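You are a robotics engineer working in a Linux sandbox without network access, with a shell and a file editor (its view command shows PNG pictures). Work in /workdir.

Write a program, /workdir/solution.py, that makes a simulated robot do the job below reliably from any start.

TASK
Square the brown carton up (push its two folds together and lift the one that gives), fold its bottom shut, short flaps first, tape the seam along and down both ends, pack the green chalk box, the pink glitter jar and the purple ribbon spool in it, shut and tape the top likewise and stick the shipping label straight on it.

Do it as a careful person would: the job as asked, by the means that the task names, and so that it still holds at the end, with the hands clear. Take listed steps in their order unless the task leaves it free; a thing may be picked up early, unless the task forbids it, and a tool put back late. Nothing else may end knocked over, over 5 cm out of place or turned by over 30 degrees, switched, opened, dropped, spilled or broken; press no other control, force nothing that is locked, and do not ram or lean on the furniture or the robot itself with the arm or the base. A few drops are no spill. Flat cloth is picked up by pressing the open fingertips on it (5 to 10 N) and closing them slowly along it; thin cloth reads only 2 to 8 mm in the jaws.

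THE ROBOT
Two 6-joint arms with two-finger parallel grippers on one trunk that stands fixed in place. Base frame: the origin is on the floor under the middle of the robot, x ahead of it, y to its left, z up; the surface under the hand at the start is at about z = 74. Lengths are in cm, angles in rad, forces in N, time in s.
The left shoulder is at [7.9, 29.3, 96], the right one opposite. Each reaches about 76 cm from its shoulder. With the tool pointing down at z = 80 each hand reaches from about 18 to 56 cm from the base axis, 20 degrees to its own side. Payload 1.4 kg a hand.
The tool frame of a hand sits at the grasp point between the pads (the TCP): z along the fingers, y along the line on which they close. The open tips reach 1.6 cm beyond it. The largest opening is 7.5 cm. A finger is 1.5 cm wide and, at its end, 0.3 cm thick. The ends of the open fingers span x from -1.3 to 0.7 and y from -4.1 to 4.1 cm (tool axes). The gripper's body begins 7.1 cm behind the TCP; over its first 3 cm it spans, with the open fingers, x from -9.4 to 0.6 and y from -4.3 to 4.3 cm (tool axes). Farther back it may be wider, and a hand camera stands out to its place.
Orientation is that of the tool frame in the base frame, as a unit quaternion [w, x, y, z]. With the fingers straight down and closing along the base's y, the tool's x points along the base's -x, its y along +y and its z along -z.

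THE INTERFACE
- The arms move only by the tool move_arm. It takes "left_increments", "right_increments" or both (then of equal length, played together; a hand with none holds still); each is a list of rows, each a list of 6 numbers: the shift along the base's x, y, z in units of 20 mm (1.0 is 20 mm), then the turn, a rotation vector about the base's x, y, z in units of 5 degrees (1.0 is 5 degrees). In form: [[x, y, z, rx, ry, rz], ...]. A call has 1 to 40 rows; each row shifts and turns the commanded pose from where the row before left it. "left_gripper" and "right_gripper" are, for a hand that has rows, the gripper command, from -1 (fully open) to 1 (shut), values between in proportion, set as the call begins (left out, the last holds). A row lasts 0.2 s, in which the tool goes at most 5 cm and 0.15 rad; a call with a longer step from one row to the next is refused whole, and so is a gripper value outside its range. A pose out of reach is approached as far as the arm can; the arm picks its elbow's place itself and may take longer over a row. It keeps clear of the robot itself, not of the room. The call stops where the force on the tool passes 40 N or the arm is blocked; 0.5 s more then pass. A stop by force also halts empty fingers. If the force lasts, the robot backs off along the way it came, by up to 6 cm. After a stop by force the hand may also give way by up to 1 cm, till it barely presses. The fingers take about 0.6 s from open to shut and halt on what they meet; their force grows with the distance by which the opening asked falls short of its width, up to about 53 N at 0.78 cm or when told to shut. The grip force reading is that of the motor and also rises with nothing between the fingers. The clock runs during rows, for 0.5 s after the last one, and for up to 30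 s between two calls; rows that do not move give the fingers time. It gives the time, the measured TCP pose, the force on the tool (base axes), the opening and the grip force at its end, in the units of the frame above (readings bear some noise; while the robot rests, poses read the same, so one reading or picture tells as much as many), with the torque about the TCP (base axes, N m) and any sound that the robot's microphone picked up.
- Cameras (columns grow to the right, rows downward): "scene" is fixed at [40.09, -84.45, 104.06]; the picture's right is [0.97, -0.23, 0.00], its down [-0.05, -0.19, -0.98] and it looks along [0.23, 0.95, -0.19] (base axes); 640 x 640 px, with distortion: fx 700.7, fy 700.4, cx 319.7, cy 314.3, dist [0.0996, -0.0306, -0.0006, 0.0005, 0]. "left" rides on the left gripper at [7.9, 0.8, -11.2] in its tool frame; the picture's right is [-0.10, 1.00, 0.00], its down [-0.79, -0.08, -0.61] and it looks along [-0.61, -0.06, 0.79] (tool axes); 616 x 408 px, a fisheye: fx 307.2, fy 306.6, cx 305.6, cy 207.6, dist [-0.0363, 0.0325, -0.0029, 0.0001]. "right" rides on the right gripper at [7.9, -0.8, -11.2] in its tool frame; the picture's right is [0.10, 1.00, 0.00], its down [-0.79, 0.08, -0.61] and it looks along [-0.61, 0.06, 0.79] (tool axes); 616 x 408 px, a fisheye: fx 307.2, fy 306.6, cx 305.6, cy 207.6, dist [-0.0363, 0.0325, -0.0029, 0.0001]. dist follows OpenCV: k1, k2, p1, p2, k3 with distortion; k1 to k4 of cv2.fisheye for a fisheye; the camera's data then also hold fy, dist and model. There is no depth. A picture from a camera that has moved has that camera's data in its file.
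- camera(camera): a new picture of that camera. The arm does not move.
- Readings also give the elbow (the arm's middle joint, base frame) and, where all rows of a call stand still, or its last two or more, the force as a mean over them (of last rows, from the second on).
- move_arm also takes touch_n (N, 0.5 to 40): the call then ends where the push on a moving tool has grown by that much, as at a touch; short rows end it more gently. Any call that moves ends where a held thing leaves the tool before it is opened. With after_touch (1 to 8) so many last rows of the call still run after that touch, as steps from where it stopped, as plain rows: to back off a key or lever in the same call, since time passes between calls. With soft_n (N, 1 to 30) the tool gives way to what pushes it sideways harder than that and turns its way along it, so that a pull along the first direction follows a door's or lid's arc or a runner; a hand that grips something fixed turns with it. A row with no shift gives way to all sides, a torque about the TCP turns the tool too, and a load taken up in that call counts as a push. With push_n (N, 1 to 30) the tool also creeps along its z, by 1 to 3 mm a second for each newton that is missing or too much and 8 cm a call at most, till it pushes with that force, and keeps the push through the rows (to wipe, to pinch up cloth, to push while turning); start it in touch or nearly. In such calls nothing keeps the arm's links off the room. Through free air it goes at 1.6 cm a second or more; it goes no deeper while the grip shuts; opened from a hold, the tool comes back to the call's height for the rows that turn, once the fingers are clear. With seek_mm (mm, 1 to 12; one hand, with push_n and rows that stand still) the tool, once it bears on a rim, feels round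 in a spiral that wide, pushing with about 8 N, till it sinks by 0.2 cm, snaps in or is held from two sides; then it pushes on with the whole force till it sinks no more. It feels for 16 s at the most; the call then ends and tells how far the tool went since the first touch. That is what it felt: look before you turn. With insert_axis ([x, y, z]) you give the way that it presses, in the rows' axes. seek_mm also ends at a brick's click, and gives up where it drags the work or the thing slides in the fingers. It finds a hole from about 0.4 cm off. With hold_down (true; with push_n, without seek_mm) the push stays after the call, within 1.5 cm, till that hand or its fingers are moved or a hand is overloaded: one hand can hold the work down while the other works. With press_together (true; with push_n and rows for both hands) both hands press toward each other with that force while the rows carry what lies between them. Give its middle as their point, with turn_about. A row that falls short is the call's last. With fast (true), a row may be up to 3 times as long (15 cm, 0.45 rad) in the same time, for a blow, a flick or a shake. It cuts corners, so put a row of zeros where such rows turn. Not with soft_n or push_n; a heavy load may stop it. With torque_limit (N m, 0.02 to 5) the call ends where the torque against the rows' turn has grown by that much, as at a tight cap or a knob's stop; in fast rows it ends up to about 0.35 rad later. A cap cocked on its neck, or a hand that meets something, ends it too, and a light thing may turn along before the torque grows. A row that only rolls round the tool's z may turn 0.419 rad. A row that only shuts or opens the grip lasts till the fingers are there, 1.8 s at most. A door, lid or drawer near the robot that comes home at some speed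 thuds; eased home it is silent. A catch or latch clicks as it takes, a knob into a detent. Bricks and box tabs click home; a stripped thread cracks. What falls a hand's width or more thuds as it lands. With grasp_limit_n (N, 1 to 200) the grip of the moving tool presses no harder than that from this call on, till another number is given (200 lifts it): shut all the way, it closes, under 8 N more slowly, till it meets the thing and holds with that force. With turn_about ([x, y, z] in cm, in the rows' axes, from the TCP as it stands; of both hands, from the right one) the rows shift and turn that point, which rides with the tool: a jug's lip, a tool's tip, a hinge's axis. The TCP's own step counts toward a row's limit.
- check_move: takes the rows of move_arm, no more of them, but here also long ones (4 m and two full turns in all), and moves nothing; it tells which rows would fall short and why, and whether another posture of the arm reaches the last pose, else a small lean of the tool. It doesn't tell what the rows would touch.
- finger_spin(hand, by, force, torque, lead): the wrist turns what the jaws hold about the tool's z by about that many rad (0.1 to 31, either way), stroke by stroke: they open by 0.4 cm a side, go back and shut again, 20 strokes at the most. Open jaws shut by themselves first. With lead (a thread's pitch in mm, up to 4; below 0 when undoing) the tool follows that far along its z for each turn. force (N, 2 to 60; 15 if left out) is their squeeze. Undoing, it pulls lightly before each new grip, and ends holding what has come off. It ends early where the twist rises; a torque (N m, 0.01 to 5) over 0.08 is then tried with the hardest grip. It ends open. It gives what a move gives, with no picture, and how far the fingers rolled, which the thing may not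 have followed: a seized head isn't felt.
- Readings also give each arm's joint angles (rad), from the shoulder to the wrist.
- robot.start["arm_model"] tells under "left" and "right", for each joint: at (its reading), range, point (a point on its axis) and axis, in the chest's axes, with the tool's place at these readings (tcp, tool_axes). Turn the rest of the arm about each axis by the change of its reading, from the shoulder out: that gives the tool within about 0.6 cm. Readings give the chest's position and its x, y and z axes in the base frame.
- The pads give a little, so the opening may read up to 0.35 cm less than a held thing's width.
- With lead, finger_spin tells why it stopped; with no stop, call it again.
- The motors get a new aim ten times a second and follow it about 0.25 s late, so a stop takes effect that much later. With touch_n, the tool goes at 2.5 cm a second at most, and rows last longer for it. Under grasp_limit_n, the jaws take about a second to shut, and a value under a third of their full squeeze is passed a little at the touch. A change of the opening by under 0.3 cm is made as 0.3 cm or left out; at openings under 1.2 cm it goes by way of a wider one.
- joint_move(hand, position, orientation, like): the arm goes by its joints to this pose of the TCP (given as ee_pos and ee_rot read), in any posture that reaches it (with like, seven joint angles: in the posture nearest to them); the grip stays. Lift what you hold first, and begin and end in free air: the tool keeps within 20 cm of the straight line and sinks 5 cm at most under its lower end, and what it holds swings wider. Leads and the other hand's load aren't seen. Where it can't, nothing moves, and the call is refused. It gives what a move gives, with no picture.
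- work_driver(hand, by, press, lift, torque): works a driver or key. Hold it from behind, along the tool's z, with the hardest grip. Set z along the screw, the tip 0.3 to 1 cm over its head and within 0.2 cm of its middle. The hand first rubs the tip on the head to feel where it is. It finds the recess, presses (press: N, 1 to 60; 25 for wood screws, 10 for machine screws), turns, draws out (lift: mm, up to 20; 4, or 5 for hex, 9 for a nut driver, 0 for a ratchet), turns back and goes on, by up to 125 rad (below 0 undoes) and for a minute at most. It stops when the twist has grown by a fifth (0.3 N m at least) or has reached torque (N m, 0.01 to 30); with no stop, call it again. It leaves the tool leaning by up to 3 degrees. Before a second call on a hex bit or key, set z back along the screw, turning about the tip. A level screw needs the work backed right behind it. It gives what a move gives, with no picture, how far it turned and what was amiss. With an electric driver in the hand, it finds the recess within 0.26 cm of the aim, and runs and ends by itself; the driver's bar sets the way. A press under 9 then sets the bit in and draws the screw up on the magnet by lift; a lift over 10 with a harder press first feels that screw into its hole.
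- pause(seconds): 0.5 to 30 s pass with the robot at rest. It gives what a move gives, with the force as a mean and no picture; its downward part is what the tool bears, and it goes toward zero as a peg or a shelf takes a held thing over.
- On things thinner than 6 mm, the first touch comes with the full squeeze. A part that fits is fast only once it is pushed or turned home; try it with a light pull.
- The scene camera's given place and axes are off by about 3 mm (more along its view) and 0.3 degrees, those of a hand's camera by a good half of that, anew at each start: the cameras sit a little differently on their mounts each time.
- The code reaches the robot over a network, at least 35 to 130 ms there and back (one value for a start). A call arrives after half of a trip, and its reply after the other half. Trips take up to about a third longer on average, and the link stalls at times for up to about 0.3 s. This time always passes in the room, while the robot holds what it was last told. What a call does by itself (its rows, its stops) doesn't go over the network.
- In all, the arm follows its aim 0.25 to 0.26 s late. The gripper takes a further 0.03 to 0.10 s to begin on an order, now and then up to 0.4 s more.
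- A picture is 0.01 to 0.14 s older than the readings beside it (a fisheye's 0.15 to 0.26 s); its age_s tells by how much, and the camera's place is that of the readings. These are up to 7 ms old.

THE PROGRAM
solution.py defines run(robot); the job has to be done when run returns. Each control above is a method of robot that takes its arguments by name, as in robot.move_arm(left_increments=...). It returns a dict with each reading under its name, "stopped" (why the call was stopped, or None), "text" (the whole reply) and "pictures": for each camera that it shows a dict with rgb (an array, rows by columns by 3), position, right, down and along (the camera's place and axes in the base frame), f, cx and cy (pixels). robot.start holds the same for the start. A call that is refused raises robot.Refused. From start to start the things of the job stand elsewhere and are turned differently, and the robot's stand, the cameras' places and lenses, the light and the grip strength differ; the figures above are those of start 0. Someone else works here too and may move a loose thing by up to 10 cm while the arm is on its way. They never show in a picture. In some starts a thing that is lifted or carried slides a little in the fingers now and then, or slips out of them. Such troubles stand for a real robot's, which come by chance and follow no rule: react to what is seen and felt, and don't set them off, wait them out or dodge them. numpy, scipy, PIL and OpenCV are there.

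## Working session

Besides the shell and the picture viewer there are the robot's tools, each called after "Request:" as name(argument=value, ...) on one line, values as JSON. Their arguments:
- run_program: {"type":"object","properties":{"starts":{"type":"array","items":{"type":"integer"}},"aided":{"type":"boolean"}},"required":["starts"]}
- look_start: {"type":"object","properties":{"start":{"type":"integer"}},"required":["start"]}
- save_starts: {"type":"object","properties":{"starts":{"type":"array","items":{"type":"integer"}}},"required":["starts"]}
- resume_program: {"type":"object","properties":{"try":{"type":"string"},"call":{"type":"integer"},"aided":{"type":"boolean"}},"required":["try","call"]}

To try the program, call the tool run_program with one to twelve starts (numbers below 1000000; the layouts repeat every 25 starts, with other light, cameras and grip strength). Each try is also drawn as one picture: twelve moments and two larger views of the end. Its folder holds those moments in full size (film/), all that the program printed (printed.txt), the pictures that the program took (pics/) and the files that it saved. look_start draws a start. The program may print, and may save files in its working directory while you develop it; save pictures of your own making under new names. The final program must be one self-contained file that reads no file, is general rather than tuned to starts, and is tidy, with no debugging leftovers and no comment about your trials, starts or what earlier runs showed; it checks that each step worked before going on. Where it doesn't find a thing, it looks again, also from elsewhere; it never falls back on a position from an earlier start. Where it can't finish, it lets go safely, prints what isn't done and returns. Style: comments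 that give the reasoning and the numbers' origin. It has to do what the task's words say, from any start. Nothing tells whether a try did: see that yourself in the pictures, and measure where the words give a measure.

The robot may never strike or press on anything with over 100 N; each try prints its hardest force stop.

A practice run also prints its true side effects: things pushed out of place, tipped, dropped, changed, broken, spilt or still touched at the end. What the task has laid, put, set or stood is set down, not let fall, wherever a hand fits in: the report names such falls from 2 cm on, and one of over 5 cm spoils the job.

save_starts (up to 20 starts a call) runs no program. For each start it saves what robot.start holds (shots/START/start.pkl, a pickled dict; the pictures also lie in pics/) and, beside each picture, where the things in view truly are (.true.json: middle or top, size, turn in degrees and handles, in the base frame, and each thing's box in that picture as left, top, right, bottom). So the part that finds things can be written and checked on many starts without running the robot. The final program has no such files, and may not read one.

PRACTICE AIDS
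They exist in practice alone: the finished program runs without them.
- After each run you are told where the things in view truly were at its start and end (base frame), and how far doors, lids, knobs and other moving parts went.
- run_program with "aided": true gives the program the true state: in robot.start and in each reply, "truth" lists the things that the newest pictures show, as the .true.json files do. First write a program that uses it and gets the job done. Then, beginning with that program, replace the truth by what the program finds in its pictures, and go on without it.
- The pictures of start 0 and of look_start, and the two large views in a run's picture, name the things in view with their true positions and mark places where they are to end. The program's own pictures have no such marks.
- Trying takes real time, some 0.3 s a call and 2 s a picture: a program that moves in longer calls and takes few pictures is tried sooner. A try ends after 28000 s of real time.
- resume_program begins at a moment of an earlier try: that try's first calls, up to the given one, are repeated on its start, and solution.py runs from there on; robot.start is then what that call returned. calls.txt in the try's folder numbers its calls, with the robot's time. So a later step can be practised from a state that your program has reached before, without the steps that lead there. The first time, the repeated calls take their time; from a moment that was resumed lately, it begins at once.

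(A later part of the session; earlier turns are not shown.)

```bash
cd /workdir && ls && wc -l src/*
```

```text
build.py
exp.py
lib0.py
old
pics
runs
shots
solution.py
src
start0
tools
view
   131 src/00_head.py
   277 src/10_arm.py
   165 src/15_room.py
   135 src/20_view.py
   114 src/22_fit.py
    91 src/25_shapes.py
   104 src/28_look.py
   131 src/30_calib.py
   102 src/35_carton.py
   147 src/38_square.py
   129 src/40_box.py
   104 src/50_flaps.py
   144 src/60_tape.py
   111 src/70_pack.py
    77 src/75_label.py
   155 src/80_plan.py
   167 src/90_main.py
   126 src/dev.py
  2410 total
```

```bash
cd /workdir && cat src/00_head.py src/10_arm.py src/15_room.py
```

```text
"""Square, tape, pack, seal and label a shipping carton with two soft arms."""
from copy import copy
from itertools import islice, product

import cv2
import numpy as np
from scipy.ndimage import gaussian_filter, map_coordinates, maximum_filter, minimum_filter, uniform_filter
from scipy.optimize import least_squares, minimize
from scipy.signal import fftconvolve
from scipy.spatial.distance import cdist
from scipy.spatial.transform import Rotation

TABLE = 74.0  # height of the work top, cm
SIDES = {"left": 1, "right": -1}  # the sign of y on each arm's side
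OTHER = {"left": "right", "right": "left"}


class Trouble(Exception):
    """A step did not work."""


class Halted(Trouble):
    """The robot ended a move early: it met something, or lost what it held."""


# ---------------------------------------------------------------- geometry

def vec(*values):
    return np.array(values, float)


X, Y, Z = np.eye(3)
NO_PUSH = np.zeros(3)
DOWN = np.diag([-1.0, 1.0, -1.0])  # fingers down, closing along the base's y


def unit(v):
    v = np.asarray(v, float)
    return v / np.linalg.norm(v)


def exp(v):
    """Rotation matrix of a rotation vector (rad)."""
    return cv2.Rodrigues(np.asarray(v, float).copy())[0]


def log(R):
    return Rotation.from_matrix(R).as_rotvec()


def rot(axis, degrees):
    return exp(unit(axis) * np.radians(degrees))


def sind(degrees):
    return np.sin(np.radians(degrees))


def cosd(degrees):
    return np.cos(np.radians(degrees))


def heading(v):
    return np.degrees(np.arctan2(v[1], v[0]))


def wrap(degrees, period=360.0):
    return (degrees + period / 2) % period - period / 2


def axes(z, x=None, y=None):
    """Tool orientation with the fingers along z, and x (or y) as near as can be to the one given."""
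    z = unit(z)
    if x is not None:
        x = unit(x - z * (x @ z))
        return np.column_stack([x, np.cross(z, x), z])
    y = unit(y - z * (y @ z))
    return np.column_stack([np.cross(y, z), y, z])


class Pose:
    """A frame: origin p and axes R (columns). a @ b chains frames; a(points) maps points."""

    def __init__(self, p=(0, 0, 0), R=np.eye(3)):
        self.p, self.R = np.array(p, float), np.array(R, float)

    def __matmul__(self, other):
        return Pose(self(other.p), self.R @ other.R)

    def __call__(self, points):
        return np.asarray(points, float) @ self.R.T + self.p

    def __add__(self, shift):
        return Pose(self.p + shift, self.R)

    def inv(self):
        return Pose(-self.R.T @ self.p, self.R.T)

    def turned(self, R, about):
        return Pose(about + R @ (self.p - about), R @ self.R)

    def toward(self, other, t):
        return Pose(self.p + t * (other.p - self.p), exp(t * log(other.R @ self.R.T)) @ self.R)


TIP = vec(-0.1, 0, 1.6)  # middle of the shut fingertips in the tool frame


def tip_at(point, R, tip=TIP):
    """The tool pose that has its fingertips (or another point of it) at point."""
    return Pose(point - R @ tip, R)


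def aslant(bearing, lean):
    """Tool axes with the fingers down and the camera's side toward bearing; the hand leans that
    way by lean degrees."""
    out = rot(Z, bearing) @ X
    return axes(-out * sind(lean) - Z * cosd(lean), x=out)


def flat(x, y, yaw, z=TABLE):
    return Pose((x, y, z), rot(Z, yaw))


def numbers_of(pose):
    """x, y and heading of a level frame."""
    return vec(*pose.p[:2], heading(pose.R[:, 0]))


def alike(a, b, cm, degrees):
    return np.linalg.norm(a.p - b.p) < cm and np.degrees(np.linalg.norm(log(a.R @ b.R.T))) < degrees


# ---------------------------------------------------------------- the arms
# Link lengths and joint ranges are those of robot.start["arm_model"], reduced to
# the six joints that move: turret, shoulder, elbow, wrist pitch, wrist swing, roll.

UPPER, FORE, FORE_BEND = 26.4, np.hypot(24.5, 6.0), np.arctan2(6.0, 24.5)
WRIST, HAND, HAND_SIDE = 7.4, 16.63, 4.4
LOW = vec(-2.583, -1.536, 0.035, -1.536, 0.035, -2.059)
HIGH = vec(3.019, 2.059, 3.054, 1.536, 3.107, 2.059)
AHEAD = np.array([[0, 0, 1.0], [0, 1, 0], [-1, 0, 0]])  # the tool with a straight wrist
# The servos act as springs (N m/rad: force reading against lag) with dry friction
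# (N m: lag at rest times stiffness). Both are fed forward.
STIFFNESS = vec(80, 80, 80, 10, 10, 10)
FRICTION = vec(0.33, 1.05, 0.8, 0.105, 0.095, 0.07)
# Beyond the encoders the links bend (rad per N m) and have a little play (rad).
BENDING = np.radians([0.1, 0.11, 0.06, 0.45, 0.45, 0.45])
PLAY = np.radians([0.16, 0.04, 0.04, 0.03, 0.07, 0.0])
CAMERA = vec(7.9, 0, -11.2)  # about where a hand's camera sits in the tool frame


def inverse(side, pose):
    """Joint angles for a tool pose, and how far (rad) they are from any limit (< 0: no reach)."""
    g, R = SIDES[side], pose.R
    w = pose.p - HAND * R[:, 2] - HAND_SIDE * R[:, 0] - (6, 30 * g, 96)
    turret = np.arctan2(w[1], w[0])
    c, s = np.cos(turret), np.sin(turret)
    M = np.array([[c, s, 0], [-s, c, 0], [0, 0, 1]]) @ R @ AHEAD.T
    swing, roll = np.arcsin(np.clip(M[1, 0], -1, 1)), np.arctan2(-M[1, 2], M[1, 1])
    pitch = (np.arctan2(-M[2, 0], M[0, 0]) + np.pi / 2) % (2 * np.pi) - np.pi / 2
    r, h = np.hypot(w[0], w[1]) - 2 - WRIST * np.cos(pitch), w[2] + WRIST * np.sin(pitch)
    span = np.hypot(r, h)
    bend = np.arccos(np.clip((span ** 2 - UPPER ** 2 - FORE ** 2) / (2 * UPPER * FORE), -1, 1))
    shoulder = np.arctan2(r, h) - np.arctan2(FORE * np.sin(bend), UPPER + FORE * np.cos(bend))
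    elbow = bend + FORE_BEND
    q = vec(-g * turret, shoulder, elbow, pitch + np.pi / 2 - shoulder - elbow,
            np.pi / 2 + g * swing, -g * roll)
    return q, min((q - LOW).min(), (HIGH - q).min(), (UPPER + FORE - span) / 10)


def chain(side, q):
    """The tool pose, and a point on each joint's axis and its direction."""
    g = SIDES[side]
    out, across = vec(np.cos(q[0]), -g * np.sin(q[0]), 0), vec(g * np.sin(q[0]), np.cos(q[0]), 0)
    base = vec(6, 30 * g, 96)
    shoulder = base + 2 * out
    elbow = shoulder + UPPER * (np.sin(q[1]) * out + np.cos(q[1]) * Z)
    lean = q[1] + q[2] - FORE_BEND
    wrist = elbow + FORE * (np.sin(lean) * out + np.cos(lean) * Z)
    lean = q[1] + q[2] + q[3]
    ahead = np.sin(lean) * out + np.cos(lean) * Z
    up = np.cross(ahead, across)
    hub = wrist + WRIST * ahead
    z = np.sin(q[4]) * ahead - g * np.cos(q[4]) * across
    y0 = np.cross(up, z)
    x, y = -np.cos(q[5]) * up - g * np.sin(q[5]) * y0, np.cos(q[5]) * y0 - g * np.sin(q[5]) * up
    pose = Pose(hub + HAND * z + HAND_SIDE * x, np.column_stack([x, y, z]))
    return (pose, np.array([base, shoulder, elbow, wrist, hub, hub]),
            np.array([-g * Z, across, across, across, g * up, -g * z]))


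def forward(side, q):
    return chain(side, q)[0]


def torques(side, q, force, point):
    """Joint torques (N m) of a force (N, base axes) at a point of the tool (tool frame)."""
    pose, points, directions = chain(side, q)
    return (np.cross(pose(point) - points, force) * directions).sum(1) / 100


def own_weight(side, q):
    """Joint torques of the arm's own weight; rough masses, as they only scale BENDING."""
    pose, points, directions = chain(side, q)
    places = [points[1:3].mean(0), points[2:4].mean(0), points[3:5].mean(0), points[4],
              points[4] + 7 * pose.R[:, 2]]
    total = np.zeros(6)
    for carried_by, mass, place in zip((2, 3, 4, 4, 6), (1.4, 1.0, 0.45, 0.35, 0.75), places):
        moment = (np.cross(place - points, -9.81 * mass * Z) * directions).sum(1) / 100
        total[:carried_by] += moment[:carried_by]
    return total


class Arm:
    """One arm: what it is told, where it is meant to be, and how its readings err."""

    def __init__(self, side):
        self.side = side
        self.error = np.zeros(15)  # joint zeros (rad), hand mount (cm, rad), arm's foot (cm)
        self.told = None  # the robot's commanded pose
        self.aim = None  # where the tool is truly meant to be
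        self.read = None  # joint readings at the last reply
        self.way = np.zeros(6)  # way in which each joint last went, -1 to 1
        self.trim = np.zeros(6)  # what settling has added to the joint commands
        self.weight, self.weight_at = 0.0, np.zeros(3)  # N, and its place in the tool frame
        self.holds = None  # the name of what the hand carries, and the grip on it
        self.held = np.zeros((0, 4))  # balls (tool frame) round that
        self.push, self.push_at = np.zeros(3), TIP  # force that the tool is to exert

    def load(self, q, push):
        return (torques(self.side, q, -self.weight * Z, self.weight_at)
                - torques(self.side, q, push, self.push_at))

    def flex(self, q, push):
        return BENDING * (own_weight(self.side, q) + self.load(q, push)) - PLAY * self.way

    def true_pose(self, q, flex, error=None):
        e = self.error if error is None else error
        return forward(self.side, q + e[:6] + flex) @ Pose(e[6:9], exp(e[9:12])) + e[12:]

    def where(self):
        return self.true_pose(self.read, self.flex(self.read, self.push))

    def joints(self, pose, push=None):
        """The readings at which the tool is truly at pose, and their margin to the limits."""
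        e = self.error
        q, margin = inverse(self.side, (pose + -e[12:]) @ Pose(e[6:9], exp(e[9:12])).inv())
        reach = margin if q[2] < FORE_BEND + 0.6 else 1.0
        q = q - e[:6] - self.flex(q, self.push if push is None else push)
        return q, min(reach, (q - LOW).min(), (HIGH - q).min())

    def command(self, q, push):
        """Joint commands that hold the readings q against friction and load."""
        return q + self.trim + (FRICTION * self.way - self.load(q, push)) / STIFFNESS


class Rig:
    """Moves both arms in true coordinates."""

    def __init__(self, robot):
        self.robot = robot
        self.arms = {side: Arm(side) for side in SIDES}
        self.things = {}  # name -> where each thing was last seen or put
        self.room = {}  # name -> the block that it takes up
        self.greys = {}  # camera -> the table's colour in its last picture
        self.scene_error = Pose()  # where the fixed camera is, from where it is said to be
        self.sounds = ""  # all that the microphone has picked up
        self.take(robot.start)
        for side, arm in self.arms.items():
            arm.told, arm.aim = self.reading(side), arm.where()

    def reading(self, side):
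        w, x, y, z = self.reply[side + "_ee_rot"]
        return Pose(self.reply[side + "_ee_pos"], Rotation.from_quat([x, y, z, w]).as_matrix())

    def take(self, reply):
        self.reply = reply
        self.sounds += " ".join(str(text) for name, text in reply.items() if "hear" in name)
        for side, arm in self.arms.items():
            arm.read = inverse(side, self.reading(side))[0]

    def where(self, side):
        return self.arms[side].where()

    def aim(self, side):
        return self.arms[side].aim

    def gap(self, side):
        return self.reply[side + "_finger_gap"]

    def margin(self, side, pose):
        return self.arms[side].joints(pose)[1]

    def play(self, paths, gaps=None, pushes=None, rest=0, **options):
        """Runs paths (side -> a pose for each row). gaps: jaw openings, cm. pushes: forces that
        the tools are to exert by the last row."""
        count = max(len(path) for path in paths.values())
        told = {}
        for side, path in paths.items():
            arm = self.arms[side]
            first, last = arm.push, np.asarray((pushes or {}).get(side, arm.push), float)
            before, told[side] = arm.joints(arm.aim)[0], []
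            for k in range(count + rest):
                push = first + (last - first) * min(1, (k + 1) / count)
                q = arm.joints(path[min(k, len(path) - 1)], push)[0]
                arm.way = np.clip(arm.way + (q - before) / 0.002, -1, 1)
                before = q
                told[side].append(forward(side, np.clip(arm.command(q, push), LOW + 0.015, HIGH - 0.015)))
            arm.aim, arm.push = path[-1], last
        self.send(told, gaps, **options)

    def send(self, told, gaps=None, **options):
        rows = {side: [] for side in told}
        for poses in zip(*told.values()):
            steps = {}
            for side, pose in zip(told, poses):
                arm = self.arms[side]
                steps[side] = np.r_[pose.p - arm.told.p, log(pose.R @ arm.told.R.T)]
                arm.told = pose
            # A row may go 5 cm and 0.15 rad at most; longer ones are split.
            parts = max(int(max(np.linalg.norm(s[:3]) / 4.9, np.linalg.norm(s[3:]) / 0.148)) + 1
                        for s in steps.values())
            for side, step in steps.items():
                rows[side] += [(np.r_[step[:3] / 2, np.degrees(step[3:]) / 5] / parts).tolist()] * parts
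        for first in range(0, len(rows[side]), 40):
            call = dict(options)
            for side in told:
                call[side + "_increments"] = rows[side][first:first + 40]
                if gaps and gaps.get(side) is not None:
                    call[side + "_gripper"] = float(np.clip(1 - 2 * gaps[side] / 7.5, -1, 1))
            self.take(self.robot.move_arm(**call))
            why = self.reply["stopped"] or " ".join(
                str(text) for name, text in self.reply.items() if "out of reach" in name)
            if why:
                # The robot has moved its commanded pose back to the tool.
                for side in told:
                    arm = self.arms[side]
                    arm.told, arm.trim, arm.way = self.reading(side), np.zeros(6), np.zeros(6)
                    arm.aim = arm.where()
                raise Halted(why)

    def line(self, side, *poses, speed=2.0, spin=0.1, start=None):
        """Straight path through poses, at speed cm and spin rad a row."""
        path, a = [], start or self.aim(side)
        for b in poses:
            n = int(np.ceil(max(np.linalg.norm(b.p - a.p) / speed, np.linalg.norm(log(b.R @ a.R.T)) / spin, 1)))
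            path += [a.toward(b, k / n) for k in range(1, n + 1)]
            a = b
        return path

    def swing(self, side, pose, speed=3.5, spin=0.13, start=None):
        """Path on which the joints turn evenly: it never leaves their ranges."""
        a, b = inverse(side, start or self.aim(side))[0], inverse(side, pose)[0]
        fine = [forward(side, a + (b - a) * t) for t in np.linspace(0, 1, 9)]
        n = 8 * max(max(np.linalg.norm(v.p - u.p) / speed, np.linalg.norm(log(v.R @ u.R.T)) / spin)
                    for u, v in zip(fine, fine[1:]))
        n = max(1, int(np.ceil(n)))
        return [forward(side, a + (b - a) * k / n) for k in range(1, n)] + [pose]

    def go(self, side, *poses, speed=2.0, spin=0.1, gap=None, push=None, **options):
        self.play({side: self.line(side, *poses, speed=speed, spin=spin)}, {side: gap},
                         None if push is None else {side: push}, **options)

    def shift(self, side, by, **options):
        self.go(side, self.aim(side) + np.asarray(by, float), **options)

    def grip(self, side, gap, **options):
        self.play({side: [self.aim(side)]}, {side: gap}, rest=2, **options)

    def lag(self, side, point=TIP):
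        """How far a point of the tool is from where it is meant to be."""
        return self.where(side)(point) - self.aim(side)(point)

    def settle(self, *sides, within=0.12, point=TIP, tries=3):
        """In free air: trims the joint commands till the tools are where they are meant to be."""
        for _ in range(tries):
            told = {}
            for side in sides:
                if np.linalg.norm(self.lag(side, point)) > within:
                    arm = self.arms[side]
                    q = arm.joints(arm.aim)[0]
                    miss = q - arm.read
                    way = np.where(np.abs(miss) > 0.0015, np.sign(miss), arm.way)
                    # A joint that must go on is told to go farther; one that must turn back
                    # has its friction fed the other way, and keeps half of what it overshot.
                    arm.trim += np.where(np.abs(miss) > 0.0015, np.where(way * arm.way > 0, 1.0, 0.3), 0) * miss
                    arm.way = way
                    told[side] = [forward(side, np.clip(arm.command(q, arm.push), LOW + 0.015, HIGH - 0.015))] * 2
            if not told:
                break
            self.send(told)

    def look(self, name):
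        """A picture, with a hand camera's place made good by the arm's calibration."""
        picture = self.robot.camera(camera=name)["pictures"][name]
        view = View(picture, self.arms.get(name), self.reading(name) if name in SIDES else None)
        if name not in SIDES:
            view.pose = view.pose @ self.scene_error
        for side, arm in self.arms.items():
            hand = placed(self.where(side), hand_balls(self.gap(side)))
            links, count = arm_balls(side, arm.read, np.zeros((0, 4))), len(FINGER_BALLS)
            view.hide([hand[:count], hand[count:2 * count], hand[2 * count:2 * count + 9], placed(self.where(side), arm.held)])
            if side != name:
                view.hide([hand[2 * count:], links[:4], links[3:10], links[9:]])
        view.balance(self.greys.get(name))
        self.greys[name] = view.grey
        return view


# ---------------------------------------------------------------- keeping clear
# Arms are clouds of balls (x, y, z, radius), measured on pictures of one hand taken by the
# other; everything else is a block: a pose and half sizes.

PALM_BALLS = np.array([(x, y, -7.4, 1.9) for x in (-0.8, -4.3, -7.8) for y in (-2.9, 0, 2.9)]
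                      + [(-4.4, 0, z, 3.1) for z in (-10.5, -13.5, -16.5)]
                      + [(-7.5, 0, -10, 2.0), (1, 0, -12.5, 1), (3.5, 0, -12.5, 1), (6, 0, -12.5, 1), (8.7, 0, -12.2, 2.0)])
FINGER_BALLS = np.array([(0.2, 0.1, 1.1, 0.5), (-0.8, 0.1, 1.1, 0.5), (-0.1, 0.3, -0.3, 0.85), (-1.5, 0.3, -0.3, 0.85),
                         (-0.4, 0.7, -2.2, 1.2), (-2.6, 0.7, -2.2, 1.2), (-0.6, 1.2, -5, 1.5), (-3, 1.2, -4.7, 1.5),
                         (-5.6, 1.2, -5.3, 1.5), (-8.1, 1.2, -6, 1.5)])
# The slab that carries both arms, with the margin that the robot keeps from it, their turrets and the table.
FIXED = {"stand": (Pose((2, 0, 86.5)), vec(12.7, 42, 3.5)), "table": (Pose((60, 0, TABLE - 20)), vec(40, 99, 20)),
         **{side + " turret": (Pose((7, 30 * g, 95)), vec(7, 7, 7)) for side, g in SIDES.items()}}


def hand_balls(gap):
    finger = FINGER_BALLS + (0, gap / 2, 0, 0)
    return np.vstack([finger, finger * (1, -1, 1, 1), PALM_BALLS])


def placed(pose, balls):
    return np.column_stack([pose(balls[:, :3]), balls[:, 3]])


def arm_balls(side, q, hand):
    """The hand's balls (tool frame), placed, then 4 of the wrist, 6 of the forearm and 4 of the upper
    arm. These are fitted to where check_move says that the arms would meet."""
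    pose, (_, shoulder, elbow, wrist, hub, _), directions = chain(side, q)
    motor, end = hub + 6 * SIDES[side] * directions[4], wrist + 2 * unit(np.cross(wrist - elbow, directions[2]))
    links = np.vstack([motor, np.linspace(hub, wrist, 3), np.linspace(end, elbow, 7)[1:], np.linspace(elbow, shoulder, 6)[1:-1]])
    return np.vstack([placed(pose, hand), np.column_stack([links, [3.7, 3.8, 4.4, 5.2] + [3.8] * 10])])


def to_block(balls, pose, half):
    beyond = np.abs((balls[:, :3] - pose.p) @ pose.R) - half
    return (np.linalg.norm(np.maximum(beyond, 0), axis=1) + np.minimum(beyond.max(1), 0) - balls[:, 3]).min()


def to_balls(a, b):
    return (cdist(a[:, :3], b[:, :3]) - a[:, 3:] - b[:, 3]).min()


def from_trunk(balls):
    return min(to_block(balls, *block) for name, block in FIXED.items() if name != "table")


def clearances(rig, side, gap=None, ignore=()):
    """A function of the joint angles: the distances from that arm to the other and to each block."""
    def balls(side, gap):
        return np.vstack([hand_balls(max(rig.gap(side), gap or 0)), rig.arms[side].held])

    other = OTHER[side]
    hand, there = balls(side, gap), arm_balls(other, inverse(other, rig.aim(other))[0], balls(other, 0))
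    blocks = [block for name, block in {**FIXED, **rig.room}.items() if name not in ignore]
    if "other arm" in ignore:
        there = there[-1:]

    def distances(q):
        here = arm_balls(side, q, hand)
        # The wrist stays well ahead of the turret's axis and of the robot: else the posture flips.
        wrist = here[len(hand) + 1:len(hand) + 4, :2] - (6, 30 * SIDES[side])
        ahead = min((wrist @ (np.cos(q[0]), -SIDES[side] * np.sin(q[0]))).min() - 9, wrist[0, 0])
        arms = min(to_balls(here, there), to_balls(here[:len(hand)], here[-4:])) - 1
        return np.array([ahead, arms] + [to_block(here[:-4], *block) for block in blocks])

    return distances


def route(distances, first, last, raised, berth):
    """Joint angles to pass on a free way: straight, else over the top by way of the raised
    postures (one list for each end), else where two random trees meet."""
    # An end that is nearer to something than berth sets its own bound.
    least = np.minimum(berth, np.minimum(distances(first), distances(last)) - 0.2)

    def free(a, b):
        parts = np.linspace(0, 1, int(np.abs(b - a).max() / 0.05) + 2)[1:]
        return all((distances(a + (b - a) * t) >= least).all() for t in np.r_[parts[::-4], parts])

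    trees = [[[end]] + [[end, q] for q in ups if free(end, q)] for end, ups in zip((first, last), raised)]
    ways = sorted((a + b[::-1] for a in trees[0] for b in trees[1]), key=lambda way: np.abs(np.diff(way, axis=0)).sum())
    for way in ways:
        if all(free(a, b) for a, b in zip(way, way[1:])):
            return way[1:]
    random = np.random.default_rng(0)
    for k in range(2000):
        mine, others = trees[k % 2], trees[1 - k % 2]
        branch = mine[random.integers(len(mine))]
        q = branch[-1] + random.normal(0, (0.15, 0.2, 0.2, 0.25, 0.25, 0.25)) + 0.15 * (others[0][0] - branch[-1])
        q = np.clip(q, LOW + 0.12, HIGH - 0.12)
        if q[2] < FORE_BEND + 0.3 or not free(branch[-1], q):
            continue
        mine.append(branch + [q])
        near = min(others, key=lambda b: np.abs(b[-1] - q).max())
        if free(q, near[-1]):
            way = (mine[-1] + near[::-1])[::1 if k % 2 == 0 else -1]
            kept, i = [], 0
            while i < len(way) - 1:
                i = next(j for j in range(len(way) - 1, i, -1) if j == i + 1 or free(way[i], way[j]))
                kept.append(way[i])
            return kept
    raise Trouble("found no free way for an arm")


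def eased(rig, side, pose):
    """pose, leaning toward the shoulder as far as the wrist needs: high up it cannot point down."""
    across = np.cross(pose.p - (6, 30 * SIDES[side], 0), Z)
    leans = (pose.turned(rot(across, angle), pose.p) for angle in range(0, 60, 2))
    return next((lean for lean in leans if rig.margin(side, lean) > 0.08), pose)


def ease(rig, side, poses, gap=7.5, ignore=()):
    """How comfortably an arm takes all these poses: the least of its distance from things (cm)
    and its joints' margin (tenths of a rad)."""
    least = 10 * min(rig.margin(side, pose) for pose in poses)
    if least > 0:
        distances = clearances(rig, side, gap, ignore)
        least = min(least, *(distances(inverse(side, pose)[0]).min() for pose in poses))
    return least


def rise(rig, side, by, **options):
    rig.go(side, *[eased(rig, side, rig.aim(side) + h * Z) for h in np.linspace(0, by, int(by / 3) + 2)[1:]], **options)


def travel(rig, side, pose, gap=None, rest=0, speed=3.2):
    """Takes one hand to pose through free air."""
    def raised(pose):
        q = inverse(side, pose)[0]
        ups = [inverse(side, pose + rise * Z) for rise in (4, 8, 14, 20)]
        return [up for up, margin in ups if margin > 0.1] + [q - (0, tilt, 0, 0, 0, 0) for tilt in (0.25, 0.5)]

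    here = rig.aim(side)
    rig.arms[side].trim = np.zeros(6)  # it held for the last posture only
    # 2 cm covers the lag of the soft arms. If the robot finds that too near to itself, a wider way is taken.
    for berth in (2.0, 4.0, 6.0):
        path = [here]
        for q in route(clearances(rig, side, gap), inverse(side, here)[0], inverse(side, pose)[0], (raised(here), raised(pose)), berth):
            path += rig.swing(side, forward(side, q), speed=speed, start=path[-1])
        try:
            return rig.play({side: path[1:]}, {side: gap}, rest=rest)
        except Halted as why:
            if "would meet" not in str(why) or berth > 5:
                raise
            reached = np.argmin([np.abs(inverse(side, step)[0] - rig.arms[side].read).max() for step in path])
            rig.play({side: path[:max(1, reached)][::-1]})


def back_off(rig):
    """Ends all pushing and lifts the hands out of touch; what they carry stays held."""
    for arm in rig.arms.values():
        arm.aim, arm.push, arm.trim = arm.where(), NO_PUSH, np.zeros(6)
    rig.play({side: [rig.aim(side)] * 2 for side in SIDES})
    for side, arm in rig.arms.items():
        for k in range(7):
            if clearances(rig, side)(arm.read)[2:].min() > 1.5:
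                break
            if k == 0 and not arm.holds:
                rig.grip(side, max(3, rig.gap(side)), grasp_limit_n=200)
                step = arm.aim + -3 * arm.aim.R[:, 2]
            else:
                step = eased(rig, side, arm.aim + 3 * Z)
            if rig.margin(side, step) > 0.03:
                rig.go(side, step, speed=1)
```

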